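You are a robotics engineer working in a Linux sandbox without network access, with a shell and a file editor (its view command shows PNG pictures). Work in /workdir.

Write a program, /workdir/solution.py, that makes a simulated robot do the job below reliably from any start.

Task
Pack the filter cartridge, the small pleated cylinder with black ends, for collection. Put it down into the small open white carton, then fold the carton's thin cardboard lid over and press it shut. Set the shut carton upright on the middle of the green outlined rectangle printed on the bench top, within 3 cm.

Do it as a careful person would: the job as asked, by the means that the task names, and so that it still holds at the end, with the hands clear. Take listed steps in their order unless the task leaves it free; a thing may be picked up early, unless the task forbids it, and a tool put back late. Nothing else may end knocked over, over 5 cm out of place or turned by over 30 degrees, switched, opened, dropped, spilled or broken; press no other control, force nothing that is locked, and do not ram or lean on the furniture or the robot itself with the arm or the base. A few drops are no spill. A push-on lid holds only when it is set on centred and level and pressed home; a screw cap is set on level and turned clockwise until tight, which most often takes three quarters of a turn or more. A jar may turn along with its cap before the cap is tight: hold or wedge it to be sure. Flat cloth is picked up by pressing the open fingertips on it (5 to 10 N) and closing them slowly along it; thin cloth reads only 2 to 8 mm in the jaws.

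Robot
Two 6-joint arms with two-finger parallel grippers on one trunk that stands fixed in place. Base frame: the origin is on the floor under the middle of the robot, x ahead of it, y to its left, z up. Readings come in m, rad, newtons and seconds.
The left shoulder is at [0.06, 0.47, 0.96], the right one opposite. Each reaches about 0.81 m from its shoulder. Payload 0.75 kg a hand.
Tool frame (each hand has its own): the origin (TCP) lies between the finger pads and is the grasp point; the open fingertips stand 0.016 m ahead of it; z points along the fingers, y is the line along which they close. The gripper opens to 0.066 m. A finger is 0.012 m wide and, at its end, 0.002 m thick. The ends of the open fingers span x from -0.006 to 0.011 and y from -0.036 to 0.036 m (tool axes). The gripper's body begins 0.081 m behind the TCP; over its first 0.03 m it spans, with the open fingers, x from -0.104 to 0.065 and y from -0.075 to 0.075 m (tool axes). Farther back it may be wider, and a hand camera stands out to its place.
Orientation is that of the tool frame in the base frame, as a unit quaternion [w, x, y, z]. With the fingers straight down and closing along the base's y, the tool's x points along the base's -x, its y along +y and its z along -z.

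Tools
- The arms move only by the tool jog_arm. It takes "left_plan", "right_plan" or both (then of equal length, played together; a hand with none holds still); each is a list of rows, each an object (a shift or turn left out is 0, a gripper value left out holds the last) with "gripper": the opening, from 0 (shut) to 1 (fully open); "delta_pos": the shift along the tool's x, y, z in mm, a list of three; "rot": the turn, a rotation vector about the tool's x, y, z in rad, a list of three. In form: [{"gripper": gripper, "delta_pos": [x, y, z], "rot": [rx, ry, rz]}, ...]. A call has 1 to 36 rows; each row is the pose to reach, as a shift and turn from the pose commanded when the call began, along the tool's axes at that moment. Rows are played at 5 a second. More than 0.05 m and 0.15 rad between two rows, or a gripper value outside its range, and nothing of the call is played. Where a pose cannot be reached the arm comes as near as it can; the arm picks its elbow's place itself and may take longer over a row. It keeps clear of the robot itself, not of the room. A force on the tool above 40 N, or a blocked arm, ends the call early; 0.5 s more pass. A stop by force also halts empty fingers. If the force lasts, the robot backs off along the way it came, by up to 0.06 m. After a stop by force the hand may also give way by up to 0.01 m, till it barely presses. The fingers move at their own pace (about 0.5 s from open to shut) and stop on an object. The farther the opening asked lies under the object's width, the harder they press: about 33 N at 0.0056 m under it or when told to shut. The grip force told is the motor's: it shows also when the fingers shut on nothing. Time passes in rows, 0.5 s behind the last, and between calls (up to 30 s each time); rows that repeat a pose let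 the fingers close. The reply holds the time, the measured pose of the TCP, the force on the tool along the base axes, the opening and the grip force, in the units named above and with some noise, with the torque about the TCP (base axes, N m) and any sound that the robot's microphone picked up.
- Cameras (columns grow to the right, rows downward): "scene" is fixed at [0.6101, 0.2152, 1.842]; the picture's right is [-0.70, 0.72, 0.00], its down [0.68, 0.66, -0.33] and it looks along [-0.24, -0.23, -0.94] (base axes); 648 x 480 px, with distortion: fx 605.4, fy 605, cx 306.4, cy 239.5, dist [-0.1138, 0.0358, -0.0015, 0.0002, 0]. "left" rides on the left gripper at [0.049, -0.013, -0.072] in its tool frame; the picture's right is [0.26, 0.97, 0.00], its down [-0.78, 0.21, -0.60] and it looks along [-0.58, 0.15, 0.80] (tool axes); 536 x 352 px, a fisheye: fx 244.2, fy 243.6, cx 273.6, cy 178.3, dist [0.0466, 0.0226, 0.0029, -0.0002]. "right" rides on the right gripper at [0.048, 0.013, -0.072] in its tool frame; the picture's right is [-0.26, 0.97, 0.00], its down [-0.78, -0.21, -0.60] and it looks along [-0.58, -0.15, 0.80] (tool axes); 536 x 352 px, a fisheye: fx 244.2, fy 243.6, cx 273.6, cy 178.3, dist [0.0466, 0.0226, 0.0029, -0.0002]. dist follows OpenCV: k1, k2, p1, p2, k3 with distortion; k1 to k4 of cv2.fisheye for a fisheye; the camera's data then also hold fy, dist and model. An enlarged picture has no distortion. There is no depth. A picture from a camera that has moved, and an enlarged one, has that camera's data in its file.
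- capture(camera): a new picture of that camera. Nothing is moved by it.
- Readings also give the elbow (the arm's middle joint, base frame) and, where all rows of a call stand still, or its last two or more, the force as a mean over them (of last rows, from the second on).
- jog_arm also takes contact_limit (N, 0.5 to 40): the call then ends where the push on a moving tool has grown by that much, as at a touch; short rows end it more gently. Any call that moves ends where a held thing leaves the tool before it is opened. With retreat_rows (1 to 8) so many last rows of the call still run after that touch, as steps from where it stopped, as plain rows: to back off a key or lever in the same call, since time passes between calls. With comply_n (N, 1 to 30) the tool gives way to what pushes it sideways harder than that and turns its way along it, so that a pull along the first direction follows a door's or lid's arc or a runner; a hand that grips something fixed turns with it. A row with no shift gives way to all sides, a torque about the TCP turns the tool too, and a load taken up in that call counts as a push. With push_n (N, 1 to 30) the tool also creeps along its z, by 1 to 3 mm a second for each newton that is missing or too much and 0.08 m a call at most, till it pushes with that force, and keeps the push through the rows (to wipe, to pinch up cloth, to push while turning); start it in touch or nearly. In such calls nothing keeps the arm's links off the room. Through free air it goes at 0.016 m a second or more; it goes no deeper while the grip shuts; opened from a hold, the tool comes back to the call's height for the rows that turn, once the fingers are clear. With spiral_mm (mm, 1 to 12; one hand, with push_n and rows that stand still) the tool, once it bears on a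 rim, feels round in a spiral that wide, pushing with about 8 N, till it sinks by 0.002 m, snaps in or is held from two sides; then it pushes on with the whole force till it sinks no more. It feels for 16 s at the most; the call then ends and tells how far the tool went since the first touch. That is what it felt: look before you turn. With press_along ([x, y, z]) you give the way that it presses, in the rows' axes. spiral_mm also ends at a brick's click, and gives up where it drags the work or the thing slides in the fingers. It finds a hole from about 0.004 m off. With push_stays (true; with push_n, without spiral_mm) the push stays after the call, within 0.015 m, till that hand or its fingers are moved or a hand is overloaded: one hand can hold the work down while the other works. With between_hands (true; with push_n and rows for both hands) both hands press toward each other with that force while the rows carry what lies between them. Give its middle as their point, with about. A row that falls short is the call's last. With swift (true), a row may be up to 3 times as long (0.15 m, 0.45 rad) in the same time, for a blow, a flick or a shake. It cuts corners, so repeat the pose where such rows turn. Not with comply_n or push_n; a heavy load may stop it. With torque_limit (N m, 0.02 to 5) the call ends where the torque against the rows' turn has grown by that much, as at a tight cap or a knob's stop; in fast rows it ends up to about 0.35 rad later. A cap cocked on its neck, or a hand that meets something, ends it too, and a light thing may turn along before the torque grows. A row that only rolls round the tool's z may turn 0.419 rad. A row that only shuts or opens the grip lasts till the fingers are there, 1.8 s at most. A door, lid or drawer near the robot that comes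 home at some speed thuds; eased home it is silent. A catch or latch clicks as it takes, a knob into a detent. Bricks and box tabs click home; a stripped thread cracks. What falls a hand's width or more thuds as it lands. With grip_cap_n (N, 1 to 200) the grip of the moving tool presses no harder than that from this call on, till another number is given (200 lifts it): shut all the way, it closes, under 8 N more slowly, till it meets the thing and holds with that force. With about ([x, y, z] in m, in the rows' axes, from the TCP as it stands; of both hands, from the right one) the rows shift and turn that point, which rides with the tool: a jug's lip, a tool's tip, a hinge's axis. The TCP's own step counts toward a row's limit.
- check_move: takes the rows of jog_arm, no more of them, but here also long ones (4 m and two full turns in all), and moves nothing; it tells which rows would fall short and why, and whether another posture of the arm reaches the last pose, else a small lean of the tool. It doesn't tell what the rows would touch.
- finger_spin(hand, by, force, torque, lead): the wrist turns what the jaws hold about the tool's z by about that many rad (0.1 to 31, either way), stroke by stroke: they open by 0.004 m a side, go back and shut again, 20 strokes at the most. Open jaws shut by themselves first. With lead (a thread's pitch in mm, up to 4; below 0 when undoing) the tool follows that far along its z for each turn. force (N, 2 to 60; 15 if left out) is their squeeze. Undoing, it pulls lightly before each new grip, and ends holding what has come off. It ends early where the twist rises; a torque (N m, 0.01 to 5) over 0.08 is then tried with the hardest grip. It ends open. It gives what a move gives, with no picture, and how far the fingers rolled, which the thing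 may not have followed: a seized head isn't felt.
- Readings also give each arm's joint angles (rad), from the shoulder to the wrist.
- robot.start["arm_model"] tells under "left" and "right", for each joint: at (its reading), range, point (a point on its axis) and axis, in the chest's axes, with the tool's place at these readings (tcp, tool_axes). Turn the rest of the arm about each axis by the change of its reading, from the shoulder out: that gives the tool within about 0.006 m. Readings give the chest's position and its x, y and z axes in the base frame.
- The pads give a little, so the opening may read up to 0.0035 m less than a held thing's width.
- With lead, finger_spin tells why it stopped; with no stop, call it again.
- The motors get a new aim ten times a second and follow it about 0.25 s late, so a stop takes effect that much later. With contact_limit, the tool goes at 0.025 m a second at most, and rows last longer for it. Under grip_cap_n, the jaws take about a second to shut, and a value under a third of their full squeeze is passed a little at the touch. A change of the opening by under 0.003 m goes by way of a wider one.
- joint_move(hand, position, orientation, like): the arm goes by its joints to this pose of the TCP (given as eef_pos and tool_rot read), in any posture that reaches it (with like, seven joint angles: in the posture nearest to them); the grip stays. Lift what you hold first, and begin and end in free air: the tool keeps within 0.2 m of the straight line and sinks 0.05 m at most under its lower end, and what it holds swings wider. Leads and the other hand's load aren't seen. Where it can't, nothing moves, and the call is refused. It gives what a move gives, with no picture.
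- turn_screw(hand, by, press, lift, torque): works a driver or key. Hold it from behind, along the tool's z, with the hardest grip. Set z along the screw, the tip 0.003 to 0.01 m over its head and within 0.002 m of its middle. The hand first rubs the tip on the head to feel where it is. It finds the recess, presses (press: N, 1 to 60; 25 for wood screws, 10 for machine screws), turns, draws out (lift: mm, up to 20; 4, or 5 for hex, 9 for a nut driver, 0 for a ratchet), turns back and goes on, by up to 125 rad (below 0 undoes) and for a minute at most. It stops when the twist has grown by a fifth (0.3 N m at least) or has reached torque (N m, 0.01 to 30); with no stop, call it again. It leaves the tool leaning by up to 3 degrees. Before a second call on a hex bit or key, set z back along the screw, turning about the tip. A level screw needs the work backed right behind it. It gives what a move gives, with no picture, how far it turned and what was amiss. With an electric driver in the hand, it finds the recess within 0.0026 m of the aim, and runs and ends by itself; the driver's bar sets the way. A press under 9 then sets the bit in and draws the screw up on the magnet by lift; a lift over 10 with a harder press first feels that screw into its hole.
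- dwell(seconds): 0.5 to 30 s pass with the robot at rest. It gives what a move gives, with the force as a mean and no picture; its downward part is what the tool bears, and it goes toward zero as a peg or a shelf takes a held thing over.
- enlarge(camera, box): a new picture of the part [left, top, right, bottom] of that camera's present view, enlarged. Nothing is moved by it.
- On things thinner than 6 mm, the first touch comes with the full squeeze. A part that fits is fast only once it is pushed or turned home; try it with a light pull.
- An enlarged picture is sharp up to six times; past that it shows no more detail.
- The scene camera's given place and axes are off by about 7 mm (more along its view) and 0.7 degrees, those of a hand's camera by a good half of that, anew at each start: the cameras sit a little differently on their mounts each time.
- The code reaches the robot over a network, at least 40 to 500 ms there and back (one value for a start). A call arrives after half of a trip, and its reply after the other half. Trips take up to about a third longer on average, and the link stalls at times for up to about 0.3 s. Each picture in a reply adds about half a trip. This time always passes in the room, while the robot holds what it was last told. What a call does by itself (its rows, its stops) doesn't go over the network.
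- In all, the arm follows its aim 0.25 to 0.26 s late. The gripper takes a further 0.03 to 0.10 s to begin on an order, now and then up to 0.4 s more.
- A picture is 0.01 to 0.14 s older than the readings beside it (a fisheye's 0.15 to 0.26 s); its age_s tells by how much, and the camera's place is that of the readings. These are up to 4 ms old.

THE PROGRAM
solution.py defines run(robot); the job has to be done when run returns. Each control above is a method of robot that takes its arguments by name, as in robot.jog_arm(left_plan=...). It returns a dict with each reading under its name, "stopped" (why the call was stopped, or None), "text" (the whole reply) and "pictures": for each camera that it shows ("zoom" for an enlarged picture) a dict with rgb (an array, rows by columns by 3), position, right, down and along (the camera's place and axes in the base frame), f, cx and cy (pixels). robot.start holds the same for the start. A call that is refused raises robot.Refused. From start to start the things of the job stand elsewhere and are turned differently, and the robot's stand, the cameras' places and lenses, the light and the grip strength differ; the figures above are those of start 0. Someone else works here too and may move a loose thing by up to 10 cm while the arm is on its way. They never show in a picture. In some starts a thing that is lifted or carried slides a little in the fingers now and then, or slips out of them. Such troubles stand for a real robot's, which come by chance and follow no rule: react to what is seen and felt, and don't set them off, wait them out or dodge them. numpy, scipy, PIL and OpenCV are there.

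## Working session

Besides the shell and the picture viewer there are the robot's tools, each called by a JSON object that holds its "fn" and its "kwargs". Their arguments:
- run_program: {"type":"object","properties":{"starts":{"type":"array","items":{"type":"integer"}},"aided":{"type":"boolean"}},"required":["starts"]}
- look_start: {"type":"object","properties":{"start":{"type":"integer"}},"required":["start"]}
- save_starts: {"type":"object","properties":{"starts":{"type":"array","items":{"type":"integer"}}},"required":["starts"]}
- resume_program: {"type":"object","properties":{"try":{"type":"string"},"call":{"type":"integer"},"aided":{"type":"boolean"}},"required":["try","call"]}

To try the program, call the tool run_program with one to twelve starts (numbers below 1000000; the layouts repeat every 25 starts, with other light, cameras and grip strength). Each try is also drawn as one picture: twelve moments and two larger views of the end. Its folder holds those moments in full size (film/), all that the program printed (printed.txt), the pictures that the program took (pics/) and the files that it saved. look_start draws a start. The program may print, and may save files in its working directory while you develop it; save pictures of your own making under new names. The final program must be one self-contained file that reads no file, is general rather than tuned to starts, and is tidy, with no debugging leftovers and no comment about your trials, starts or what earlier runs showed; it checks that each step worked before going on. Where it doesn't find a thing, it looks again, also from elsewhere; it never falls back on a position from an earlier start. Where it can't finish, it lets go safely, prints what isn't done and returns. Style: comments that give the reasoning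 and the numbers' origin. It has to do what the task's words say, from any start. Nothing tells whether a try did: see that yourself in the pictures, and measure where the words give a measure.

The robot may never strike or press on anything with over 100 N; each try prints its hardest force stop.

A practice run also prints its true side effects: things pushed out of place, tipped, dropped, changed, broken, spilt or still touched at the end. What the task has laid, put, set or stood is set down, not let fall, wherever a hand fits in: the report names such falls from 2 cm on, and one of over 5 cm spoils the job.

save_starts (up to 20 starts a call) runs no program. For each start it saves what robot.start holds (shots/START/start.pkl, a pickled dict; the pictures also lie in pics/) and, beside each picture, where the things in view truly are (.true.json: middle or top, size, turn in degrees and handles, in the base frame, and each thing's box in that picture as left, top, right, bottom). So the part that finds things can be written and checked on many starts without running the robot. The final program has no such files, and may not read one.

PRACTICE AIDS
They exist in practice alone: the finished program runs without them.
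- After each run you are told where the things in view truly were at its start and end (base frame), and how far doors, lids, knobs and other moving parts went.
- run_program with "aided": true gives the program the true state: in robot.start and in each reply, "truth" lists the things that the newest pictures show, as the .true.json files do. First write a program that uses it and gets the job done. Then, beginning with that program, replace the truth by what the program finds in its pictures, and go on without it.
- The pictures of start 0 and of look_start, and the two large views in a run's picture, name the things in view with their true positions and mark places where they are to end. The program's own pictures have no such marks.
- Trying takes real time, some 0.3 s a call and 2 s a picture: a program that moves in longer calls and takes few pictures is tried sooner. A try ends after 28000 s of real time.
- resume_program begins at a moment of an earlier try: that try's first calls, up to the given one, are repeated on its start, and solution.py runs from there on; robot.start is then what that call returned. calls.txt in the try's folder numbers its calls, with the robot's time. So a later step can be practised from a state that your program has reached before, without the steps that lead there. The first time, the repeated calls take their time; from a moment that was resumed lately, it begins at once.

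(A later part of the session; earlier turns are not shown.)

{"fn": "run_program", "kwargs": {"starts": [610000,610001,610002,610003,610004,610005,610006,610007,610008,610009,610010,610011]}}

```text
start 610000: the program ran to its end; ended at 242 s after 144 calls; force stops 0; side effects: none; picture: runs/036_start610000/film.png
truly, at the start (base frame, m): filter cartridge middle [0.499, 0.205, 0.955], turned 3.0 degrees; small white carton top [0.51, 0.08, 0.934], turned -58.0 degrees; small white carton lid middle [0.553, 0.106, 1.016], turned to 130.0 degrees (shut 0.0, open 150.0); small white carton middle [0.51, 0.08, 0.96], turned -58.0 degrees; green pick-up mark top [0.515, -0.115, 0.93], turned -90.0 degrees
truly, at the end (base frame, m): small white carton lid middle [0.518, -0.117, 0.992], turned to -0.0 degrees (shut 0.0, open 150.0); small white carton middle [0.518, -0.115, 0.96], turned 2.0 degrees; green pick-up mark top [0.515, -0.115, 0.93], turned -90.0 degrees
truly, parts that move: small white carton lid turns from 0 (shut) to 150 (open) degrees: 130 at the start, -0 to 130.2 on the way, -0 at the end; top right drawer slides from 0 (shut) to 380 (open) mm: 0 at the start, 0 to 0 on the way, 0 at the end; second right drawer slides from 0 (shut) to 380 (open) mm: 0 at the start, 0 to 0 on the way, 0 at the end
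Moving the carton with the left hand.
Putting the cartridge in with the left hand.
Moving the carton with the left hand.
Folding the lid over.
Setting the carton on the rectangle.
Done: the shut carton stands 4 mm from the rectangle's middle.

start 610001: the program ran to its end; ended at 184 s after 121 calls; force stops 0; side effects: none; picture: runs/036_start610001/film.png
truly, at the start (base frame, m): filter cartridge middle [0.394, 0.149, 0.955], turned 145.0 degrees; small white carton top [0.299, 0.048, 0.934], turned -74.0 degrees; small white carton lid middle [0.347, 0.062, 1.016], turned to 130.0 degrees (shut 0.0, open 150.0); small white carton middle [0.299, 0.048, 0.96], turned -74.0 degrees; green pick-up mark top [0.365, -0.165, 0.93], turned -90.0 degrees; undersized dummy cheese middle [0.546, -0.11, 0.947], turned -90.0 degrees; reject tray middle [0.546, -0.15, 0.955], turned -90.0 degrees; pass tray middle [0.546, 0.09, 0.955], turned -90.0 degrees; round dummy cheese middle [0.556, 0.135, 0.954], turned -90.0 degrees; ash grey dummy cheese middle [0.516, 0.265, 0.947], turned -90.0 degrees; top right drawer middle [0.429, 0.005, 0.798], slid to 0.0 (shut 0.0, open 0.38)
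truly, at the end (base frame, m): small white carton top [0.37, -0.164, 0.934], turned 76.0 degrees; small white carton lid middle [0.372, -0.164, 0.992], turned to -0.0 degrees (shut 0.0, open 150.0); small white carton middle [0.37, -0.164, 0.96], turned 76.0 degrees; green pick-up mark top [0.365, -0.165, 0.93], turned -90.0 degrees; round dummy cheese middle [0.531, 0.54, 0.963], turned -90.0 degrees; wire rack middle [0.581, 0.47, 0.936], turned -89.0 degrees; ash grey dummy cheese middle [0.516, 0.265, 0.947], turned -90.0 degrees; round dummy cheese middle [0.631, 0.535, 0.962], turned -60.0 degrees
truly, parts that move: small white carton lid turns from 0 (shut) to 150 (open) degrees: 130 at the start, -0 to 131.1 on the way, -0 at the end; top right drawer slides from 0 (shut) to 380 (open) mm: 0 at the start, 0 to 0 on the way, 0 at the end; second right drawer slides from 0 (shut) to 380 (open) mm: 0 at the start, 0 to 0 on the way, 0 at the end
Moving the carton with the left hand.
Putting the cartridge in with the left hand.
Folding the lid over.
Setting the carton on the rectangle.
Done: the shut carton stands 5 mm from the rectangle's middle.

start 610002: the program ran to its end; ended at 187 s after 128 calls; force stops 0; side effects: none; picture: runs/036_start610002/film.png
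truly, at the start (base frame, m): filter cartridge middle [0.384, 0.24, 0.955], turned -179.0 degrees; small white carton top [0.429, -0.004, 0.934], turned -57.0 degrees; small white carton lid middle [0.471, 0.023, 1.016], turned to 130.0 degrees (shut 0.0, open 150.0); small white carton middle [0.429, -0.004, 0.96], turned -57.0 degrees; green pick-up mark top [0.465, -0.165, 0.93], turned -90.0 degrees
truly, at the end (base frame, m): small white carton lid middle [0.473, -0.161, 0.992], turned to -0.0 degrees (shut 0.0, open 150.0); small white carton middle [0.473, -0.159, 0.96], turned -14.0 degrees; green pick-up mark top [0.465, -0.165, 0.93], turned -90.0 degrees; round dummy cheese middle [0.685, 0.492, 0.963], turned -90.0 degrees
truly, parts that move: small white carton lid turns from 0 (shut) to 150 (open) degrees: 130 at the start, -0 to 130.4 on the way, -0 at the end; top right drawer slides from 0 (shut) to 380 (open) mm: 0 at the start, 0 to 0 on the way, 0 at the end; second right drawer slides from 0 (shut) to 380 (open) mm: 0 at the start, 0 to 0 on the way, 0 at the end
Moving the carton with the left hand.
Putting the cartridge in with the left hand.
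Folding the lid over.
Setting the carton on the rectangle.
Done: the shut carton stands 10 mm from the rectangle's middle.

start 610003: the program ran to its end; ended at 227 s after 173 calls; force stops 0; side effects: none; picture: runs/036_start610003/film.png
truly, at the start (base frame, m): filter cartridge middle [0.552, 0.32, 0.955], turned -120.0 degrees; small white carton top [0.517, 0.084, 0.934], turned 60.0 degrees; small white carton lid middle [0.473, 0.109, 1.016], turned to 130.0 degrees (shut 0.0, open 150.0); small white carton middle [0.517, 0.084, 0.96], turned 60.0 degrees; green pick-up mark top [0.415, -0.015, 0.93], turned -90.0 degrees; top right drawer middle [0.479, 0.155, 0.798], slid to 0.0 (shut 0.0, open 0.38); pass tray middle [0.685, 0.24, 0.955], turned -90.0 degrees
truly, at the end (base frame, m): small white carton top [0.414, -0.012, 0.934], turned 90.0 degrees; small white carton lid middle [0.416, -0.012, 0.992], turned to -0.0 degrees (shut 0.0, open 150.0); small white carton middle [0.414, -0.012, 0.96], turned 90.0 degrees; green pick-up mark top [0.415, -0.015, 0.93], turned -90.0 degrees; ash grey dummy cheese middle [0.655, 0.415, 0.947], turned -90.0 degrees
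truly, parts that move: small white carton lid turns from 0 (shut) to 150 (open) degrees: 130 at the start, -0 to 130.2 on the way, -0 at the end; top right drawer slides from 0 (shut) to 380 (open) mm: 0 at the start, 0 to 0 on the way, 0 at the end; second right drawer slides from 0 (shut) to 380 (open) mm: 0 at the start, 0 to 0 on the way, 0 at the end; gauge power key slides from 0 (shut) to 2 (open) mm: -0 at the start, -0 to -0 on the way, -0 at the end
Moving the carton with the right hand.
Putting the cartridge in with the left hand.
Folding the lid over.
Setting the carton on the rectangle.
Done: the shut carton stands 2 mm from the rectangle's middle.

start 610004: the program ran to its end; ended at 203 s after 139 calls; force stops 0; side effects: none; picture: runs/036_start610004/film.png
truly, at the start (base frame, m): filter cartridge middle [0.402, 0.164, 0.955], turned -164.0 degrees; small white carton top [0.307, 0.028, 0.934], turned -96.0 degrees; small white carton lid middle [0.357, 0.023, 1.016], turned to 130.0 degrees (shut 0.0, open 150.0); small white carton middle [0.307, 0.028, 0.96], turned -96.0 degrees; green pick-up mark top [0.365, -0.215, 0.93], turned -90.0 degrees; ash grey dummy cheese middle [0.523, 0.215, 0.947], turned -90.0 degrees; undersized dummy cheese middle [0.553, -0.16, 0.947], turned -90.0 degrees; round dummy cheese middle [0.563, 0.085, 0.954], turned -90.0 degrees; pass tray middle [0.553, 0.04, 0.955], turned -90.0 degrees; reject tray middle [0.553, -0.2, 0.955], turned -90.0 degrees; top right drawer middle [0.429, -0.045, 0.798], slid to 0.0 (shut 0.0, open 0.38); flat orange dummy cheese middle [0.653, 0.2, 0.944], turned -90.0 degrees
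truly, at the end (base frame, m): small white carton top [0.368, -0.213, 0.934], turned 88.0 degrees; small white carton lid middle [0.369, -0.214, 0.992], turned to -0.0 degrees (shut 0.0, open 150.0); small white carton middle [0.368, -0.213, 0.96], turned 88.0 degrees; green pick-up mark top [0.365, -0.215, 0.93], turned -90.0 degrees; round dummy cheese middle [0.538, 0.49, 0.963], turned -90.0 degrees; tall white dummy cheese middle [0.513, 0.64, 0.959], turned -90.0 degrees; wire rack middle [0.588, 0.42, 0.936], turned -89.0 degrees; round dummy cheese middle [0.638, 0.485, 0.962], turned -60.0 degrees; ash grey dummy cheese middle [0.523, 0.215, 0.947], turned -90.0 degrees; reject tray middle [0.553, -0.2, 0.955], turned -90.0 degrees
truly, parts that move: small white carton lid turns from 0 (shut) to 150 (open) degrees: 130 at the start, -0 to 130.1 on the way, -0 at the end; top right drawer slides from 0 (shut) to 380 (open) mm: 0 at the start, 0 to 0 on the way, 0 at the end; gauge power key slides from 0 (shut) to 2 (open) mm: -0 at the start, -0 to -0 on the way, -0 at the end; second right drawer slides from 0 (shut) to 380 (open) mm: 0 at the start, 0 to 0 on the way, 0 at the end
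Moving the carton with the left hand.
Putting the cartridge in with the left hand.
Looking again: the left hand does not find the cartridge where it was.
Putting the cartridge in with the left hand.
Folding the lid over.
Setting the carton on the rectangle.
Done: the shut carton stands 4 mm from the rectangle's middle.

start 610005: the program ran to its end; ended at 227 s after 131 calls; force stops 0; side effects: none; picture: runs/036_start610005/film.png
truly, at the start (base frame, m): filter cartridge middle [0.352, 0.31, 0.955], turned -146.0 degrees; small white carton top [0.339, 0.14, 0.934], turned -30.0 degrees; small white carton lid middle [0.364, 0.183, 1.016], turned to 130.0 degrees (shut 0.0, open 150.0); small white carton middle [0.339, 0.14, 0.96], turned -30.0 degrees; green pick-up mark top [0.415, -0.115, 0.93], turned -90.0 degrees; ash grey dummy cheese middle [0.568, 0.315, 0.947], turned -90.0 degrees; round dummy cheese middle [0.608, 0.185, 0.954], turned -90.0 degrees; pass tray middle [0.598, 0.14, 0.955], turned -90.0 degrees; top right drawer middle [0.479, 0.055, 0.798], slid to 0.0 (shut 0.0, open 0.38)
truly, at the end (base frame, m): small white carton top [0.42, -0.115, 0.934], turned 73.0 degrees; small white carton lid middle [0.422, -0.116, 0.992], turned to -0.0 degrees (shut 0.0, open 150.0); small white carton middle [0.42, -0.115, 0.96], turned 73.0 degrees; green pick-up mark top [0.415, -0.115, 0.93], turned -90.0 degrees; round dummy cheese middle [0.583, 0.59, 0.963], turned -90.0 degrees; ash grey dummy cheese middle [0.568, 0.315, 0.947], turned -90.0 degrees; wire rack middle [0.633, 0.52, 0.936], turned -89.0 degrees; tall white dummy cheese middle [0.558, 0.74, 0.959], turned -90.0 degrees; round dummy cheese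 middle [0.683, 0.585, 0.962], turned -60.0 degrees
truly, parts that move: small white carton lid turns from 0 (shut) to 150 (open) degrees: 130 at the start, -0 to 130.3 on the way, -0 at the end; top right drawer slides from 0 (shut) to 380 (open) mm: 0 at the start, 0 to 0 on the way, 0 at the end; second right drawer slides from 0 (shut) to 380 (open) mm: 0 at the start, 0 to 0 on the way, 0 at the end
Moving the carton with the left hand.
Putting the cartridge in with the left hand.
Looking again: the left hand does not find the cartridge where it was.
Putting the cartridge in with the left hand.
Folding the lid over.
Setting the carton on the rectangle.
Done: the shut carton stands 6 mm from the rectangle's middle.

start 610006: the program ran to its end; ended at 221 s after 139 calls; force stops 0; side effects: none; picture: runs/036_start610006/film.png
truly, at the start (base frame, m): filter cartridge middle [0.406, 0.199, 0.955], turned -124.0 degrees; small white carton top [0.354, 0.11, 0.934], turned -167.0 degrees; small white carton lid middle [0.365, 0.061, 1.016], turned to 130.0 degrees (shut 0.0, open 150.0); small white carton middle [0.354, 0.11, 0.96], turned -167.0 degrees; green pick-up mark top [0.365, -0.165, 0.93], turned -90.0 degrees; ash grey dummy cheese middle [0.57, 0.232, 0.947], turned -90.0 degrees; round dummy cheese middle [0.61, 0.102, 0.954], turned -90.0 degrees; pass tray middle [0.6, 0.057, 0.955], turned -90.0 degrees; flat orange dummy cheese middle [0.7, 0.217, 0.944], turned -90.0 degrees
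truly, at the end (base frame, m): small white carton top [0.369, -0.167, 0.934], turned 74.0 degrees; small white carton lid middle [0.371, -0.167, 0.992], turned to -0.0 degrees (shut 0.0, open 150.0); small white carton middle [0.369, -0.167, 0.96], turned 74.0 degrees; green pick-up mark top [0.365, -0.165, 0.93], turned -90.0 degrees; round dummy cheese middle [0.585, 0.507, 0.963], turned -90.0 degrees; tall white dummy cheese middle [0.56, 0.657, 0.959], turned -90.0 degrees; wire rack middle [0.635, 0.437, 0.936], turned -89.0 degrees; ash grey dummy cheese middle [0.57, 0.232, 0.947], turned -90.0 degrees; round dummy cheese middle [0.685, 0.502, 0.962], turned -60.0 degrees
truly, parts that move: small white carton lid turns from 0 (shut) to 150 (open) degrees: 130 at the start, -0 to 130.6 on the way, -0 at the end; top right drawer slides from 0 (shut) to 380 (open) mm: 0 at the start, 0 to 0 on the way, 0 at the end; second right drawer slides from 0 (shut) to 380 (open) mm: 0 at the start, 0 to 0 on the way, 0 at the end
Moving the carton with the left hand.
Looking again: the left hand does not find the carton where it was.
Moving the carton with the left hand.
Putting the cartridge in with the left hand.
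Folding the lid over.
Setting the carton on the rectangle.
Done: the shut carton stands 6 mm from the rectangle's middle.

start 610007: the program ran to its end; ended at 196 s after 129 calls; force stops 0; side effects: none; picture: runs/036_start610007/film.png
truly, at the start (base frame, m): filter cartridge middle [0.363, 0.228, 0.955], turned -45.0 degrees; small white carton top [0.38, 0.12, 0.934], turned -24.0 degrees; small white carton lid middle [0.401, 0.166, 1.016], turned to 130.0 degrees (shut 0.0, open 150.0); small white carton middle [0.38, 0.12, 0.96], turned -24.0 degrees; green pick-up mark top [0.365, -0.165, 0.93], turned -90.0 degrees; ash grey dummy cheese middle [0.57, 0.302, 0.947], turned -90.0 degrees; round dummy cheese middle [0.61, 0.172, 0.954], turned -90.0 degrees; pass tray middle [0.6, 0.127, 0.955], turned -90.0 degrees; top right drawer middle [0.429, 0.005, 0.798], slid to 0.0 (shut 0.0, open 0.38)
truly, at the end (base frame, m): small white carton top [0.365, -0.161, 0.934], turned 76.0 degrees; small white carton lid middle [0.367, -0.162, 0.992], turned to -0.0 degrees (shut 0.0, open 150.0); small white carton middle [0.365, -0.161, 0.96], turned 76.0 degrees; green pick-up mark top [0.365, -0.165, 0.93], turned -90.0 degrees; round dummy cheese middle [0.585, 0.577, 0.963], turned -90.0 degrees; ash grey dummy cheese middle [0.57, 0.302, 0.947], turned -90.0 degrees; wire rack middle [0.635, 0.507, 0.936], turned -89.0 degrees; round dummy cheese middle [0.685, 0.572, 0.962], turned -60.0 degrees
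truly, parts that move: small white carton lid turns from 0 (shut) to 150 (open) degrees: 130 at the start, -0 to 130.1 on the way, -0 at the end; top right drawer slides from 0 (shut) to 380 (open) mm: 0 at the start, 0 to 0 on the way, 0 at the end; second right drawer slides from 0 (shut) to 380 (open) mm: 0 at the start, 0 to 0 on the way, 0 at the end
Moving the carton with the left hand.
Putting the cartridge in with the left hand.
Folding the lid over.
Setting the carton on the rectangle.
Done: the shut carton stands 4 mm from the rectangle's middle.

start 610008: the program ran to its end; ended at 164 s after 98 calls; force stops 0; side effects: none; picture: runs/036_start610008/film.png
truly, at the start (base frame, m): filter cartridge middle [0.27, 0.057, 0.955], turned 180.0 degrees; small white carton top [0.414, 0.127, 0.934], turned 89.0 degrees; small white carton lid middle [0.364, 0.128, 1.016], turned to 130.0 degrees (shut 0.0, open 150.0); small white carton middle [0.414, 0.127, 0.96], turned 89.0 degrees; green pick-up mark top [0.365, -0.165, 0.93], turned -90.0 degrees; ash grey dummy cheese middle [0.608, 0.265, 0.947], turned -90.0 degrees; round dummy cheese middle [0.648, 0.135, 0.954], turned -90.0 degrees; pass tray middle [0.638, 0.09, 0.955], turned -90.0 degrees; top right drawer middle [0.429, 0.005, 0.798], slid to 0.0 (shut 0.0, open 0.38)
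truly, at the end (base frame, m): small white carton top [0.371, -0.167, 0.934], turned 73.0 degrees; small white carton lid middle [0.373, -0.167, 0.992], turned to -0.0 degrees (shut 0.0, open 150.0); small white carton middle [0.371, -0.167, 0.96], turned 73.0 degrees; green pick-up mark top [0.365, -0.165, 0.93], turned -90.0 degrees; round dummy cheese middle [0.623, 0.54, 0.963], turned -90.0 degrees; tall white dummy cheese middle [0.598, 0.69, 0.959], turned -90.0 degrees; ash grey dummy cheese middle [0.608, 0.265, 0.947], turned -90.0 degrees; wire rack middle [0.673, 0.47, 0.936], turned -89.0 degrees
truly, parts that move: small white carton lid turns from 0 (shut) to 150 (open) degrees: 130 at the start, -0 to 130.1 on the way, -0 at the end; top right drawer slides from 0 (shut) to 380 (open) mm: 0 at the start, 0 to 0 on the way, 0 at the end; second right drawer slides from 0 (shut) to 380 (open) mm: 0 at the start, 0 to 0 on the way, 0 at the end
Putting the cartridge in with the left hand.
Folding the lid over.
Setting the carton on the rectangle.
Done: the shut carton stands 7 mm from the rectangle's middle.

start 610009: the program ran to its end; ended at 237 s after 153 calls; force stops 0; side effects: none; picture: runs/036_start610009/film.png
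truly, at the start (base frame, m): filter cartridge middle [0.397, 0.177, 0.955], turned -129.0 degrees; small white carton top [0.366, -0.058, 0.934], turned -111.0 degrees; small white carton lid middle [0.413, -0.076, 1.016], turned to 130.0 degrees (shut 0.0, open 150.0); small white carton middle [0.366, -0.058, 0.96], turned -111.0 degrees; green pick-up mark top [0.415, -0.215, 0.93], turned -90.0 degrees; reject tray middle [0.593, -0.2, 0.955], turned -90.0 degrees; undersized dummy cheese middle [0.593, -0.16, 0.947], turned -90.0 degrees; ash grey dummy cheese middle [0.563, 0.215, 0.947], turned -90.0 degrees; round dummy cheese middle [0.603, 0.085, 0.954], turned -90.0 degrees; pass tray middle [0.593, 0.04, 0.955], turned -90.0 degrees; top right drawer middle [0.479, -0.045, 0.798], slid to 0.0 (shut 0.0, open 0.38)
truly, at the end (base frame, m): small white carton top [0.415, -0.216, 0.934], turned 16.0 degrees; small white carton lid middle [0.415, -0.218, 0.992], turned to -0.0 degrees (shut 0.0, open 150.0); small white carton middle [0.415, -0.216, 0.96], turned 16.0 degrees; wire rack middle [0.628, 0.42, 0.936], turned -89.0 degrees; ash grey dummy cheese middle [0.563, 0.215, 0.947], turned -90.0 degrees
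truly, parts that move: small white carton lid turns from 0 (shut) to 150 (open) degrees: 130 at the start, -0 to 130.9 on the way, -0 at the end; top right drawer slides from 0 (shut) to 380 (open) mm: 0 at the start, 0 to 0 on the way, 0 at the end; second right drawer slides from 0 (shut) to 380 (open) mm: 0 at the start, 0 to 0 on the way, 0 at the end
Moving the carton with the right hand.
Looking again: the right hand does not find the carton where it was.
Moving the carton with the right hand.
Putting the cartridge in with the left hand.
Moving the carton with the left hand.
Folding the lid over.
Setting the carton on the rectangle.
Done: the shut carton stands 1 mm from the rectangle's middle.

start 610010: the program ran to its end; ended at 331 s after 200 calls; force stops 0; side effects: none; picture: runs/036_start610010/film.png
truly, at the start (base frame, m): filter cartridge middle [0.454, 0.163, 0.955], turned -58.0 degrees; small white carton top [0.449, -0.057, 0.934], turned 62.0 degrees; small white carton lid middle [0.404, -0.034, 1.016], turned to 130.0 degrees (shut 0.0, open 150.0); small white carton middle [0.449, -0.057, 0.96], turned 62.0 degrees; green pick-up mark top [0.515, -0.215, 0.93], turned -90.0 degrees
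truly, at the end (base frame, m): small white carton lid middle [0.51, -0.22, 0.992], turned to -0.0 degrees (shut 0.0, open 150.0); small white carton middle [0.51, -0.219, 0.96], turned -1.0 degrees
truly, parts that move: small white carton lid turns from 0 (shut) to 150 (open) degrees: 130 at the start, -0 to 130.3 on the way, -0 at the end; top right drawer slides from 0 (shut) to 380 (open) mm: 0 at the start, 0 to 0 on the way, 0 at the end; second right drawer slides from 0 (shut) to 380 (open) mm: 0 at the start, 0 to 0 on the way, 0 at the end
Moving the carton with the right hand.
Moving the carton with the left hand.
Putting the cartridge in with the left hand.
Looking again: the left hand does not find the cartridge where it was.
Putting the cartridge in with the left hand.
Moving the carton with the left hand.
Folding the lid over.
Setting the carton on the rectangle.
Done: the shut carton stands 7 mm from the rectangle's middle.

start 610011: the program ran to its end; ended at 189 s after 109 calls; force stops 0; side effects: none; picture: runs/036_start610011/film.png
truly, at the start (base frame, m): filter cartridge middle [0.306, 0.243, 0.955], turned 83.0 degrees; small white carton top [0.454, 0.153, 0.934], turned 89.0 degrees; small white carton lid middle [0.404, 0.154, 1.016], turned to 130.0 degrees (shut 0.0, open 150.0); small white carton middle [0.454, 0.153, 0.96], turned 89.0 degrees; green pick-up mark top [0.365, -0.165, 0.93], turned -90.0 degrees; ash grey dummy cheese middle [0.57, 0.288, 0.947], turned -90.0 degrees; round dummy cheese middle [0.61, 0.158, 0.954], turned -90.0 degrees; pass tray middle [0.6, 0.113, 0.955], turned -90.0 degrees; top right drawer middle [0.429, 0.005, 0.798], slid to 0.0 (shut 0.0, open 0.38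)
truly, at the end (base frame, m): small white carton top [0.363, -0.164, 0.934], turned 76.0 degrees; small white carton lid middle [0.365, -0.165, 0.992], turned to -0.0 degrees (shut 0.0, open 150.0); small white carton middle [0.363, -0.164, 0.96], turned 76.0 degrees; green pick-up mark top [0.365, -0.165, 0.93], turned -90.0 degrees; round dummy cheese middle [0.585, 0.563, 0.963], turned -90.0 degrees; ash grey dummy cheese middle [0.57, 0.288, 0.947], turned -90.0 degrees; wire rack middle [0.635, 0.493, 0.936], turned -89.0 degrees; tall white dummy cheese middle [0.56, 0.713, 0.959], turned -90.0 degrees; round dummy cheese middle [0.685, 0.558, 0.962], turned -60.0 degrees
truly, parts that move: small white carton lid turns from 0 (shut) to 150 (open) degrees: 130 at the start, -0 to 130.1 on the way, -0 at the end; top right drawer slides from 0 (shut) to 380 (open) mm: 0 at the start, 0 to 0 on the way, 0 at the end; second right drawer slides from 0 (shut) to 380 (open) mm: 0 at the start, 0 to 0 on the way, 0 at the end
Moving the carton with the left hand.
Putting the cartridge in with the left hand.
Folding the lid over.
Setting the carton on the rectangle.
Done: the shut carton stands 4 mm from the rectangle's middle.
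```

{"fn": "run_program", "kwargs": {"starts": [610012,610013,610014,610015,610016,610017,610018,610019,610020,610021,610022,610023]}}

```text
start 610012: the program ran to its end; ended at 174 s after 118 calls; force stops 0; side effects: none; picture: runs/037_start610012/film.png
truly, at the start (base frame, m): filter cartridge middle [0.332, 0.166, 0.955], turned 41.0 degrees; small white carton lid middle [0.493, 0.238, 1.016], turned to 130.0 degrees (shut 0.0, open 150.0); small white carton middle [0.49, 0.188, 0.96], turned -3.0 degrees; green pick-up mark top [0.415, -0.115, 0.93], turned -90.0 degrees; ash grey dummy cheese middle [0.62, 0.368, 0.947], turned -90.0 degrees; pass tray middle [0.65, 0.193, 0.955], turned -90.0 degrees; round dummy cheese middle [0.66, 0.238, 0.954], turned -90.0 degrees; top right drawer middle [0.479, 0.055, 0.798], slid to 0.0 (shut 0.0, open 0.38)
truly, at the end (base frame, m): small white carton top [0.418, -0.113, 0.934], turned 17.0 degrees; small white carton lid middle [0.418, -0.115, 0.992], turned to -0.0 degrees (shut 0.0, open 150.0); small white carton middle [0.418, -0.113, 0.96], turned 17.0 degrees; green pick-up mark top [0.415, -0.115, 0.93], turned -90.0 degrees; ash grey dummy cheese middle [0.62, 0.368, 0.947], turned -90.0 degrees; round dummy cheese middle [0.635, 0.643, 0.963], turned -90.0 degrees
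truly, parts that move: small white carton lid turns from 0 (shut) to 150 (open) degrees: 130 at the start, -0 to 130.3 on the way, -0 at the end; top right drawer slides from 0 (shut) to 380 (open) mm: 0 at the start, 0 to 0 on the way, 0 at the end
Moving the carton with the left hand.
Putting the cartridge in with the left hand.
Folding the lid over.
Setting the carton on the rectangle.
Done: the shut carton stands 5 mm from the rectangle's middle.

start 610013: the program ran to its end; ended at 341 s after 191 calls; force stops 0; side effects: none; picture: runs/037_start610013/film.png
truly, at the start (base frame, m): filter cartridge middle [0.458, 0.145, 0.955], turned 66.0 degrees; small white carton top [0.416, 0.055, 0.934], turned -23.0 degrees; small white carton lid middle [0.435, 0.101, 1.016], turned to 130.0 degrees (shut 0.0, open 150.0); small white carton middle [0.416, 0.055, 0.96], turned -23.0 degrees; green pick-up mark top [0.465, -0.165, 0.93], turned -90.0 degrees; ash grey dummy cheese middle [0.619, 0.265, 0.947], turned -90.0 degrees; round dummy cheese middle [0.659, 0.135, 0.954], turned -90.0 degrees; pass tray middle [0.649, 0.09, 0.955], turned -90.0 degrees; undersized dummy cheese middle [0.649, -0.11, 0.947], turned -90.0 degrees; reject tray middle [0.649, -0.15, 0.955], turned -90.0 degrees; top right drawer middle [0.529, 0.005, 0.798], slid to 0.0 (shut 0.0, open 0.38)
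truly, at the end (base frame, m): small white carton lid middle [0.46, -0.171, 0.992], turned to -0.0 degrees (shut 0.0, open 150.0); small white carton middle [0.46, -0.169, 0.96], turned -2.0 degrees; round dummy cheese middle [0.634, 0.54, 0.963], turned -90.0 degrees; tall white dummy cheese middle [0.609, 0.69, 0.959], turned -90.0 degrees; ash grey dummy cheese middle [0.619, 0.265, 0.947], turned -90.0 degrees; wire rack middle [0.684, 0.47, 0.936], turned -89.0 degrees
truly, parts that move: small white carton lid turns from 0 (shut) to 150 (open) degrees: 130 at the start, -0 to 130.3 on the way, -0 at the end; top right drawer slides from 0 (shut) to 380 (open) mm: 0 at the start, 0 to 0 on the way, 0 at the end; second right drawer slides from 0 (shut) to 380 (open) mm: 0 at the start, 0 to 0 on the way, 0 at the end
Moving the carton with the left hand.
Looking again: the left hand does not find the carton where it was.
Moving the carton with the left hand.
Putting the cartridge in with the left hand.
Moving the carton with the left hand.
Folding the lid over.
Setting the carton on the rectangle.
Done: the shut carton stands 7 mm from the rectangle's middle.

start 610014: the program ran to its end; ended at 173 s after 114 calls; force stops 0; side effects: none; picture: runs/037_start610014/film.png
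truly, at the start (base frame, m): filter cartridge middle [0.32, 0.217, 0.955], turned -31.0 degrees; small white carton top [0.355, -0.026, 0.934], turned 98.0 degrees; small white carton lid middle [0.305, -0.033, 1.016], turned to 130.0 degrees (shut 0.0, open 150.0); small white carton middle [0.355, -0.026, 0.96], turned 98.0 degrees; green pick-up mark top [0.365, -0.215, 0.93], turned -90.0 degrees; ash grey dummy cheese middle [0.57, 0.187, 0.947], turned -90.0 degrees; round dummy cheese middle [0.61, 0.056, 0.954], turned -90.0 degrees; pass tray middle [0.6, 0.011, 0.955], turned -90.0 degrees; top right drawer middle [0.429, -0.045, 0.798], slid to 0.0 (shut 0.0, open 0.38); undersized dummy cheese middle [0.6, -0.189, 0.947], turned -90.0 degrees; reject tray middle [0.6, -0.229, 0.955], turned -90.0 degrees
truly, at the end (base frame, m): small white carton top [0.366, -0.212, 0.934], turned 77.0 degrees; small white carton lid middle [0.367, -0.212, 0.992], turned to -0.0 degrees (shut 0.0, open 150.0); small white carton middle [0.366, -0.212, 0.96], turned 77.0 degrees; green pick-up mark top [0.365, -0.215, 0.93], turned -90.0 degrees; round dummy cheese middle [0.585, 0.462, 0.963], turned -90.0 degrees; tall white dummy cheese middle [0.56, 0.612, 0.959], turned -90.0 degrees; wire rack middle [0.635, 0.392, 0.936], turned -89.0 degrees; round dummy cheese middle [0.685, 0.457, 0.962], turned -60.0 degrees; reject tray middle [0.6, -0.229, 0.955], turned -90.0 degrees; ash grey dummy cheese middle [0.57, 0.187, 0.947], turned -90.0 degrees
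truly, parts that move: small white carton lid turns from 0 (shut) to 150 (open) degrees: 130 at the start, -0 to 130 on the way, -0 at the end; top right drawer slides from 0 (shut) to 380 (open) mm: 0 at the start, 0 to 0 on the way, 0 at the end; second right drawer slides from 0 (shut) to 380 (open) mm: 0 at the start, 0 to 0 on the way, 0 at the end
Moving the carton with the left hand.
Putting the cartridge in with the left hand.
Folding the lid over.
Setting the carton on the rectangle.
Done: the shut carton stands 3 mm from the rectangle's middle.

start 610015: the program ran to its end; ended at 181 s after 125 calls; force stops 0; side effects: none; picture: runs/037_start610015/film.png
truly, at the start (base frame, m): filter cartridge middle [0.357, 0.262, 0.955], turned 127.0 degrees; small white carton top [0.452, -0.002, 0.934], turned -118.0 degrees; small white carton lid middle [0.496, -0.026, 1.016], turned to 130.0 degrees (shut 0.0, open 150.0); small white carton middle [0.452, -0.002, 0.96], turned -118.0 degrees; green pick-up mark top [0.365, -0.065, 0.93], turned -90.0 degrees; reject tray middle [0.6, -0.076, 0.955], turned -90.0 degrees; top right drawer middle [0.429, 0.105, 0.798], slid to 0.0 (shut 0.0, open 0.38); undersized dummy cheese middle [0.6, -0.036, 0.947], turned -90.0 degrees; pass tray middle [0.6, 0.164, 0.955], turned -90.0 degrees; round dummy cheese middle [0.61, 0.209, 0.954], turned -90.0 degrees; ash grey dummy cheese middle [0.57, 0.339, 0.947], turned -90.0 degrees
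truly, at the end (base frame, m): small white carton top [0.369, -0.065, 0.934], turned 104.0 degrees; small white carton lid middle [0.371, -0.064, 0.992], turned to -0.0 degrees (shut 0.0, open 150.0); small white carton middle [0.369, -0.065, 0.96], turned 104.0 degrees; green pick-up mark top [0.365, -0.065, 0.93], turned -90.0 degrees; ash grey dummy cheese middle [0.57, 0.339, 0.947], turned -90.0 degrees; round dummy cheese middle [0.585, 0.614, 0.963], turned -90.0 degrees; wire rack middle [0.635, 0.544, 0.936], turned -89.0 degrees; tall white dummy cheese middle [0.56, 0.764, 0.959], turned -90.0 degrees
truly, parts that move: small white carton lid turns from 0 (shut) to 150 (open) degrees: 130 at the start, -0 to 130.2 on the way, -0 at the end; top right drawer slides from 0 (shut) to 380 (open) mm: 0 at the start, 0 to 0 on the way, 0 at the end; second right drawer slides from 0 (shut) to 380 (open) mm: 0 at the start, 0 to 0 on the way, 0 at the end; cell lamp switch turns from 0 (shut) to 90 (open) degrees: 90 at the start, 90 to 90 on the way, 90 at the end; reset button slides from 0 (shut) to 4 (open) mm: -0 at the start, -0 to -0 on the way, -0 at the end; scan button slides from 0 (shut) to 4 (open) mm: -0 at the start, -0 to -0 on the way, -0 at the end; main switch turns from 0 (shut) to 90 (open) degrees: 90 at the start, 90 to 90 on the way, 90 at the end; emergency stop slides from 0 (shut) to 7 (open) mm: 0 at the start, 0 to 0 on the way, 0 at the end
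Moving the carton with the left hand.
Putting the cartridge in with the left hand.
Folding the lid over.
Setting the carton on the rectangle.
Done: the shut carton stands 5 mm from the rectangle's middle.

start 610016: the program ran to its end; ended at 208 s after 148 calls; force stops 0; side effects: none; picture: runs/037_start610016/film.png
truly, at the start (base frame, m): filter cartridge middle [0.397, 0.133, 0.955], turned 79.0 degrees; small white carton top [0.466, 0.034, 0.934], turned -171.0 degrees; small white carton lid middle [0.474, -0.016, 1.016], turned to 130.0 degrees (shut 0.0, open 150.0); small white carton middle [0.466, 0.034, 0.96], turned -171.0 degrees; green pick-up mark top [0.415, -0.115, 0.93], turned -90.0 degrees; reject tray middle [0.603, -0.1, 0.955], turned -90.0 degrees; undersized dummy cheese middle [0.603, -0.06, 0.947], turned -90.0 degrees; pass tray middle [0.603, 0.14, 0.955], turned -90.0 degrees; round dummy cheese middle [0.613, 0.185, 0.954], turned -90.0 degrees; top right drawer middle [0.479, 0.055, 0.798], slid to 0.0 (shut 0.0, open 0.38); ash grey dummy cheese middle [0.573, 0.315, 0.947], turned -90.0 degrees
truly, at the end (base frame, m): small white carton top [0.416, -0.114, 0.934], turned 77.0 degrees; small white carton lid middle [0.418, -0.115, 0.992], turned to -0.0 degrees (shut 0.0, open 150.0); small white carton middle [0.416, -0.114, 0.96], turned 77.0 degrees; green pick-up mark top [0.415, -0.115, 0.93], turned -90.0 degrees; round dummy cheese middle [0.588, 0.59, 0.963], turned -90.0 degrees; ash grey dummy cheese middle [0.573, 0.315, 0.947], turned -90.0 degrees; wire rack middle [0.638, 0.52, 0.936], turned -89.0 degrees; tall white dummy cheese middle [0.563, 0.74, 0.959], turned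 -90.0 degrees
truly, parts that move: small white carton lid turns from 0 (shut) to 150 (open) degrees: 130 at the start, -0 to 130.2 on the way, -0 at the end; top right drawer slides from 0 (shut) to 380 (open) mm: 0 at the start, 0 to 0 on the way, 0 at the end; second right drawer slides from 0 (shut) to 380 (open) mm: 0 at the start, 0 to 0 on the way, 0 at the end
Moving the carton with the left hand.
Putting the cartridge in with the left hand.
Moving the carton with the left hand.
Folding the lid over.
Setting the carton on the rectangle.
Done: the shut carton stands 3 mm from the rectangle's middle.

start 610017: the program ran to its end; ended at 293 s after 158 calls; force stops 0; side effects: none; picture: runs/037_start610017/film.png
truly, at the start (base frame, m): filter cartridge middle [0.328, 0.209, 0.955], turned 32.0 degrees; small white carton top [0.419, 0.134, 0.934], turned -113.0 degrees; small white carton lid middle [0.465, 0.115, 1.016], turned to 130.0 degrees (shut 0.0, open 150.0); small white carton middle [0.419, 0.134, 0.96], turned -113.0 degrees; green pick-up mark top [0.365, -0.165, 0.93], turned -90.0 degrees; ash grey dummy cheese middle [0.527, 0.265, 0.947], turned -90.0 degrees; undersized dummy cheese middle [0.557, -0.11, 0.947], turned -90.0 degrees; reject tray middle [0.557, -0.15, 0.955], turned -90.0 degrees; round dummy cheese middle [0.567, 0.135, 0.954], turned -90.0 degrees; pass tray middle [0.557, 0.09, 0.955], turned -90.0 degrees; top right drawer middle [0.429, 0.005, 0.798], slid to 0.0 (shut 0.0, open 0.38); flat orange dummy cheese middle [0.657, 0.25, 0.944], turned -90.0 degrees
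truly, at the end (base frame, m): small white carton top [0.366, -0.162, 0.934], turned 76.0 degrees; small white carton lid middle [0.368, -0.163, 0.992], turned to -0.0 degrees (shut 0.0, open 150.0); small white carton middle [0.366, -0.162, 0.96], turned 76.0 degrees; green pick-up mark top [0.365, -0.165, 0.93], turned -90.0 degrees; round dummy cheese middle [0.542, 0.54, 0.963], turned -90.0 degrees; wire rack middle [0.592, 0.47, 0.936], turned -89.0 degrees; tall white dummy cheese middle [0.517, 0.69, 0.959], turned -90.0 degrees; ash grey dummy cheese middle [0.527, 0.265, 0.947], turned -90.0 degrees; round dummy cheese middle [0.642, 0.535, 0.962], turned -60.0 degrees
truly, parts that move: small white carton lid turns from 0 (shut) to 150 (open) degrees: 130 at the start, -0 to 130.4 on the way, -0 at the end; top right drawer slides from 0 (shut) to 380 (open) mm: 0 at the start, 0 to 0 on the way, 0 at the end; second right drawer slides from 0 (shut) to 380 (open) mm: 0 at the start, 0 to 0 on the way, 0 at the end
Moving the carton with the left hand.
Looking again: the left hand does not find the carton where it was.
Moving the carton with the left hand.
Moving the carton with the left hand.
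Putting the cartridge in with the left hand.
Folding the lid over.
Setting the carton on the rectangle.
Done: the shut carton stands 4 mm from the rectangle's middle.

start 610018: the program ran to its end; ended at 184 s after 110 calls; force stops 0; side effects: none; picture: runs/037_start610018/film.png
truly, at the start (base frame, m): filter cartridge middle [0.295, 0.178, 0.955], turned 17.0 degrees; small white carton top [0.322, -0.065, 0.934], turned 81.0 degrees; small white carton lid middle [0.272, -0.057, 1.016], turned to 130.0 degrees (shut 0.0, open 150.0); small white carton middle [0.322, -0.065, 0.96], turned 81.0 degrees; green pick-up mark top [0.365, -0.265, 0.93], turned -90.0 degrees; round dummy cheese middle [0.543, 0.44, 0.963], turned -90.0 degrees; tall white dummy cheese middle [0.518, 0.59, 0.959], turned -90.0 degrees; undersized dummy cheese middle [0.558, -0.21, 0.947], turned -90.0 degrees; reject tray middle [0.558, -0.25, 0.955], turned -90.0 degrees; pass tray middle [0.558, -0.01, 0.955], turned -90.0 degrees; wire rack middle [0.593, 0.37, 0.936], turned -89.0 degrees; round dummy cheese middle [0.568, 0.035, 0.954], turned -90.0 degrees; round dummy cheese middle [0.643, 0.435, 0.962], turned -60.0 degrees; ash grey dummy cheese middle [0.528, 0.165, 0.947], turned -90.0 degrees
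truly, at the end (base frame, m): small white carton top [0.363, -0.266, 0.934], turned 75.0 degrees; small white carton lid middle [0.365, -0.267, 0.992], turned to -0.0 degrees (shut 0.0, open 150.0); small white carton middle [0.363, -0.266, 0.96], turned 75.0 degrees; green pick-up mark top [0.365, -0.265, 0.93], turned -90.0 degrees; round dummy cheese middle [0.543, 0.44, 0.963], turned -90.0 degrees; tall white dummy cheese middle [0.518, 0.59, 0.959], turned -90.0 degrees; wire rack middle [0.593, 0.37, 0.936], turned -89.0 degrees; round dummy cheese middle [0.643, 0.435, 0.962], turned -60.0 degrees; reject tray middle [0.558, -0.25, 0.955], turned -90.0 degrees; undersized dummy cheese middle [0.558, -0.21, 0.947], turned -90.0 degrees; ash grey dummy cheese middle [0.528, 0.165, 0.947], turned -90.0 degrees
truly, parts that move: small white carton lid turns from 0 (shut) to 150 (open) degrees: 130 at the start, -0 to 130.1 on the way, -0 at the end; top right drawer slides from 0 (shut) to 380 (open) mm: 0 at the start, 0 to 0 on the way, 0 at the end; second right drawer slides from 0 (shut) to 380 (open) mm: 0 at the start, 0 to 0 on the way, 0 at the end
Moving the carton with the left hand.
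Putting the cartridge in with the left hand.
Folding the lid over.
Setting the carton on the rectangle.
Done: the shut carton stands 2 mm from the rectangle's middle.

start 610019: the program ran to its end; ended at 222 s after 114 calls; force stops 0; side effects: none; picture: runs/037_start610019/film.png
truly, at the start (base frame, m): filter cartridge middle [0.347, 0.213, 0.955], turned -59.0 degrees; small white carton top [0.454, 0.11, 0.934], turned -18.0 degrees; small white carton lid middle [0.469, 0.158, 1.016], turned to 130.0 degrees (shut 0.0, open 150.0); small white carton middle [0.454, 0.11, 0.96], turned -18.0 degrees; green pick-up mark top [0.415, -0.215, 0.93], turned -90.0 degrees; ash grey dummy cheese middle [0.581, 0.215, 0.947], turned -90.0 degrees; round dummy cheese middle [0.621, 0.085, 0.954], turned -90.0 degrees; pass tray middle [0.611, 0.04, 0.955], turned -90.0 degrees; top right drawer middle [0.479, -0.045, 0.798], slid to 0.0 (shut 0.0, open 0.38)
truly, at the end (base frame, m): small white carton top [0.416, -0.216, 0.934], turned 74.0 degrees; small white carton lid middle [0.418, -0.217, 0.992], turned to -0.0 degrees (shut 0.0, open 150.0); small white carton middle [0.416, -0.216, 0.96], turned 74.0 degrees; green pick-up mark top [0.415, -0.215, 0.93], turned -90.0 degrees; round dummy cheese middle [0.596, 0.49, 0.963], turned -90.0 degrees; tall white dummy cheese middle [0.571, 0.64, 0.959], turned -90.0 degrees; wire rack middle [0.646, 0.42, 0.936], turned -89.0 degrees; ash grey dummy cheese middle [0.581, 0.215, 0.947], turned -90.0 degrees; round dummy cheese middle [0.696, 0.485, 0.962], turned -60.0 degrees
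truly, parts that move: small white carton lid turns from 0 (shut) to 150 (open) degrees: 130 at the start, -0 to 130.2 on the way, -0 at the end; top right drawer slides from 0 (shut) to 380 (open) mm: 0 at the start, 0 to 0 on the way, 0 at the end; second right drawer slides from 0 (shut) to 380 (open) mm: 0 at the start, 0 to 0 on the way, 0 at the end
Moving the carton with the left hand.
Putting the cartridge in with the left hand.
Folding the lid over.
Setting the carton on the rectangle.
Done: the shut carton stands 3 mm from the rectangle's middle.

start 610020: the program ran to its end; ended at 306 s after 175 calls; force stops 0; side effects: none; picture: runs/037_start610020/film.png
truly, at the start (base frame, m): filter cartridge middle [0.398, 0.122, 0.955], turned -119.0 degrees; small white carton top [0.48, -0.01, 0.934], turned -130.0 degrees; small white carton lid middle [0.519, -0.042, 1.016], turned to 130.0 degrees (shut 0.0, open 150.0); small white carton middle [0.48, -0.01, 0.96], turned -130.0 degrees; green pick-up mark top [0.465, -0.165, 0.93], turned -90.0 degrees; reject tray middle [0.649, -0.15, 0.955], turned -90.0 degrees; undersized dummy cheese middle [0.649, -0.11, 0.947], turned -90.0 degrees; pass tray middle [0.649, 0.09, 0.955], turned -90.0 degrees; round dummy cheese middle [0.659, 0.135, 0.954], turned -90.0 degrees; ash grey dummy cheese middle [0.619, 0.265, 0.947], turned -90.0 degrees; top right drawer middle [0.529, 0.005, 0.798], slid to 0.0 (shut 0.0, open 0.38)
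truly, at the end (base frame, m): small white carton lid middle [0.473, -0.17, 0.992], turned to -0.0 degrees (shut 0.0, open 150.0); small white carton middle [0.471, -0.169, 0.96], turned 58.0 degrees; round dummy cheese middle [0.634, 0.54, 0.963], turned -90.0 degrees; tall white dummy cheese middle [0.609, 0.69, 0.959], turned -90.0 degrees; ash grey dummy cheese middle [0.619, 0.265, 0.947], turned -90.0 degrees; wire rack middle [0.684, 0.47, 0.936], turned -89.0 degrees
truly, parts that move: small white carton lid turns from 0 (shut) to 150 (open) degrees: 130 at the start, -0 to 130.2 on the way, -0 at the end; top right drawer slides from 0 (shut) to 380 (open) mm: 0 at the start, 0 to 0 on the way, 0 at the end; second right drawer slides from 0 (shut) to 380 (open) mm: 0 at the start, 0 to 0 on the way, 0 at the end
Moving the carton with the left hand.
Putting the cartridge in with the left hand.
Looking again: the left hand does not find the cartridge where it was.
Putting the cartridge in with the left hand.
Moving the carton with the left hand.
Folding the lid over.
Setting the carton on the rectangle.
Done: the shut carton stands 9 mm from the rectangle's middle.

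start 610021: the program ran to its end; ended at 181 s after 126 calls; force stops 0; side effects: none; picture: runs/037_start610021/film.png
truly, at the start (base frame, m): filter cartridge middle [0.28, 0.019, 0.955], turned 35.0 degrees; small white carton top [0.418, 0.078, 0.934], turned 119.0 degrees; small white carton lid middle [0.374, 0.054, 1.016], turned to 130.0 degrees (shut 0.0, open 150.0); small white carton middle [0.418, 0.078, 0.96], turned 119.0 degrees; green pick-up mark top [0.365, -0.165, 0.93], turned -90.0 degrees; undersized dummy cheese middle [0.6, -0.135, 0.947], turned -90.0 degrees; ash grey dummy cheese middle [0.57, 0.24, 0.947], turned -90.0 degrees; reject tray middle [0.6, -0.175, 0.955], turned -90.0 degrees; top right drawer middle [0.429, 0.005, 0.798], slid to 0.0 (shut 0.0, open 0.38); round dummy cheese middle [0.61, 0.11, 0.954], turned -90.0 degrees; pass tray middle [0.6, 0.065, 0.955], turned -90.0 degrees
truly, at the end (base frame, m): small white carton top [0.365, -0.168, 0.934], turned 75.0 degrees; small white carton lid middle [0.366, -0.169, 0.992], turned to -0.0 degrees (shut 0.0, open 150.0); small white carton middle [0.365, -0.168, 0.96], turned 75.0 degrees; green pick-up mark top [0.365, -0.165, 0.93], turned -90.0 degrees; round dummy cheese middle [0.585, 0.515, 0.963], turned -90.0 degrees; tall white dummy cheese middle [0.56, 0.665, 0.959], turned -90.0 degrees; wire rack middle [0.635, 0.445, 0.936], turned -89.0 degrees; ash grey dummy cheese middle [0.57, 0.24, 0.947], turned -90.0 degrees; round dummy cheese middle [0.685, 0.51, 0.962], turned -60.0 degrees
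truly, parts that move: small white carton lid turns from 0 (shut) to 150 (open) degrees: 130 at the start, -0 to 130.1 on the way, -0 at the end; top right drawer slides from 0 (shut) to 380 (open) mm: 0 at the start, 0 to 0 on the way, 0 at the end; second right drawer slides from 0 (shut) to 380 (open) mm: 0 at the start, 0 to 0 on the way, 0 at the end
Moving the carton with the left hand.
Putting the cartridge in with the left hand.
Folding the lid over.
Setting the carton on the rectangle.
Done: the shut carton stands 4 mm from the rectangle's middle.

start 610022: the program ran to its end; ended at 192 s after 134 calls; force stops 0; side effects: none; picture: runs/037_start610022/film.png
truly, at the start (base frame, m): filter cartridge middle [0.332, 0.224, 0.955], turned 24.0 degrees; small white carton top [0.383, -0.048, 0.934], turned -135.0 degrees; small white carton lid middle [0.419, -0.083, 1.016], turned to 130.0 degrees (shut 0.0, open 150.0); small white carton middle [0.383, -0.048, 0.96], turned -135.0 degrees; green pick-up mark top [0.415, -0.115, 0.93], turned -90.0 degrees; reject tray middle [0.65, -0.131, 0.955], turned -90.0 degrees; top right drawer middle [0.479, 0.055, 0.798], slid to 0.0 (shut 0.0, open 0.38); undersized dummy cheese middle [0.65, -0.091, 0.947], turned -90.0 degrees; pass tray middle [0.65, 0.109, 0.955], turned -90.0 degrees; round dummy cheese middle [0.66, 0.154, 0.954], turned -90.0 degrees; ash grey dummy cheese middle [0.62, 0.284, 0.947], turned -90.0 degrees
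truly, at the end (base frame, m): small white carton top [0.417, -0.114, 0.934], turned 90.0 degrees; small white carton lid middle [0.418, -0.114, 0.992], turned to -0.0 degrees (shut 0.0, open 150.0); small white carton middle [0.417, -0.114, 0.96], turned 90.0 degrees; green pick-up mark top [0.415, -0.115, 0.93], turned -90.0 degrees; round dummy cheese middle [0.635, 0.559, 0.963], turned -90.0 degrees; ash grey dummy cheese middle [0.62, 0.284, 0.947], turned -90.0 degrees; tall white dummy cheese middle [0.61, 0.709, 0.959], turned -90.0 degrees; wire rack middle [0.685, 0.489, 0.936], turned -89.0 degrees
truly, parts that move: small white carton lid turns from 0 (shut) to 150 (open) degrees: 130 at the start, -0 to 130.1 on the way, -0 at the end; top right drawer slides from 0 (shut) to 380 (open) mm: 0 at the start, 0 to 0 on the way, 0 at the end; second right drawer slides from 0 (shut) to 380 (open) mm: 0 at the start, 0 to 0 on the way, 0 at the end
Moving the carton with the left hand.
Putting the cartridge in with the left hand.
Looking again: the left hand does not find the cartridge where it was.
Putting the cartridge in with the left hand.
Folding the lid over.
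Setting the carton on the rectangle.
Done: the shut carton stands 3 mm from the rectangle's middle.

start 610023: the program ran to its end; ended at 266 s after 180 calls; force stops 0; side effects: none; picture: runs/037_start610023/film.png
truly, at the start (base frame, m): filter cartridge middle [0.325, 0.148, 0.955], turned -62.0 degrees; small white carton top [0.296, 0.075, 0.934], turned -5.0 degrees; small white carton lid middle [0.3, 0.125, 1.016], turned to 130.0 degrees (shut 0.0, open 150.0); small white carton middle [0.296, 0.075, 0.96], turned -5.0 degrees; green pick-up mark top [0.365, -0.165, 0.93], turned -90.0 degrees; ash grey dummy cheese middle [0.515, 0.265, 0.947], turned -90.0 degrees; round dummy cheese middle [0.555, 0.135, 0.954], turned -90.0 degrees; pass tray middle [0.545, 0.09, 0.955], turned -90.0 degrees; flat orange dummy cheese middle [0.645, 0.25, 0.944], turned -90.0 degrees; top right drawer middle [0.429, 0.005, 0.798], slid to 0.0 (shut 0.0, open 0.38); wire rack middle [0.58, 0.47, 0.936], turned -89.0 degrees
truly, at the end (base frame, m): small white carton top [0.367, -0.169, 0.934], turned 73.0 degrees; small white carton lid middle [0.369, -0.169, 0.992], turned to -0.0 degrees (shut 0.0, open 150.0); small white carton middle [0.367, -0.169, 0.96], turned 73.0 degrees; green pick-up mark top [0.365, -0.165, 0.93], turned -90.0 degrees; round dummy cheese middle [0.53, 0.54, 0.963], turned -90.0 degrees; wire rack middle [0.58, 0.47, 0.936], turned -89.0 degrees; ash grey dummy cheese middle [0.515, 0.265, 0.947], turned -90.0 degrees; round dummy cheese middle [0.63, 0.535, 0.962], turned -60.0 degrees
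truly, parts that move: small white carton lid turns from 0 (shut) to 150 (open) degrees: 130 at the start, -0 to 130.6 on the way, -0 at the end; top right drawer slides from 0 (shut) to 380 (open) mm: 0 at the start, 0 to 0 on the way, 0 at the end; second right drawer slides from 0 (shut) to 380 (open) mm: 0 at the start, 0 to 0 on the way, 0 at the end
Moving the carton with the left hand.
Moving the carton with the right hand.
Moving the cartridge with the left hand.
Moving the carton with the left hand.
Putting the cartridge in with the left hand.
Folding the lid over.
Setting the carton on the rectangle.
Done: the shut carton stands 9 mm from the rectangle's middle.
```

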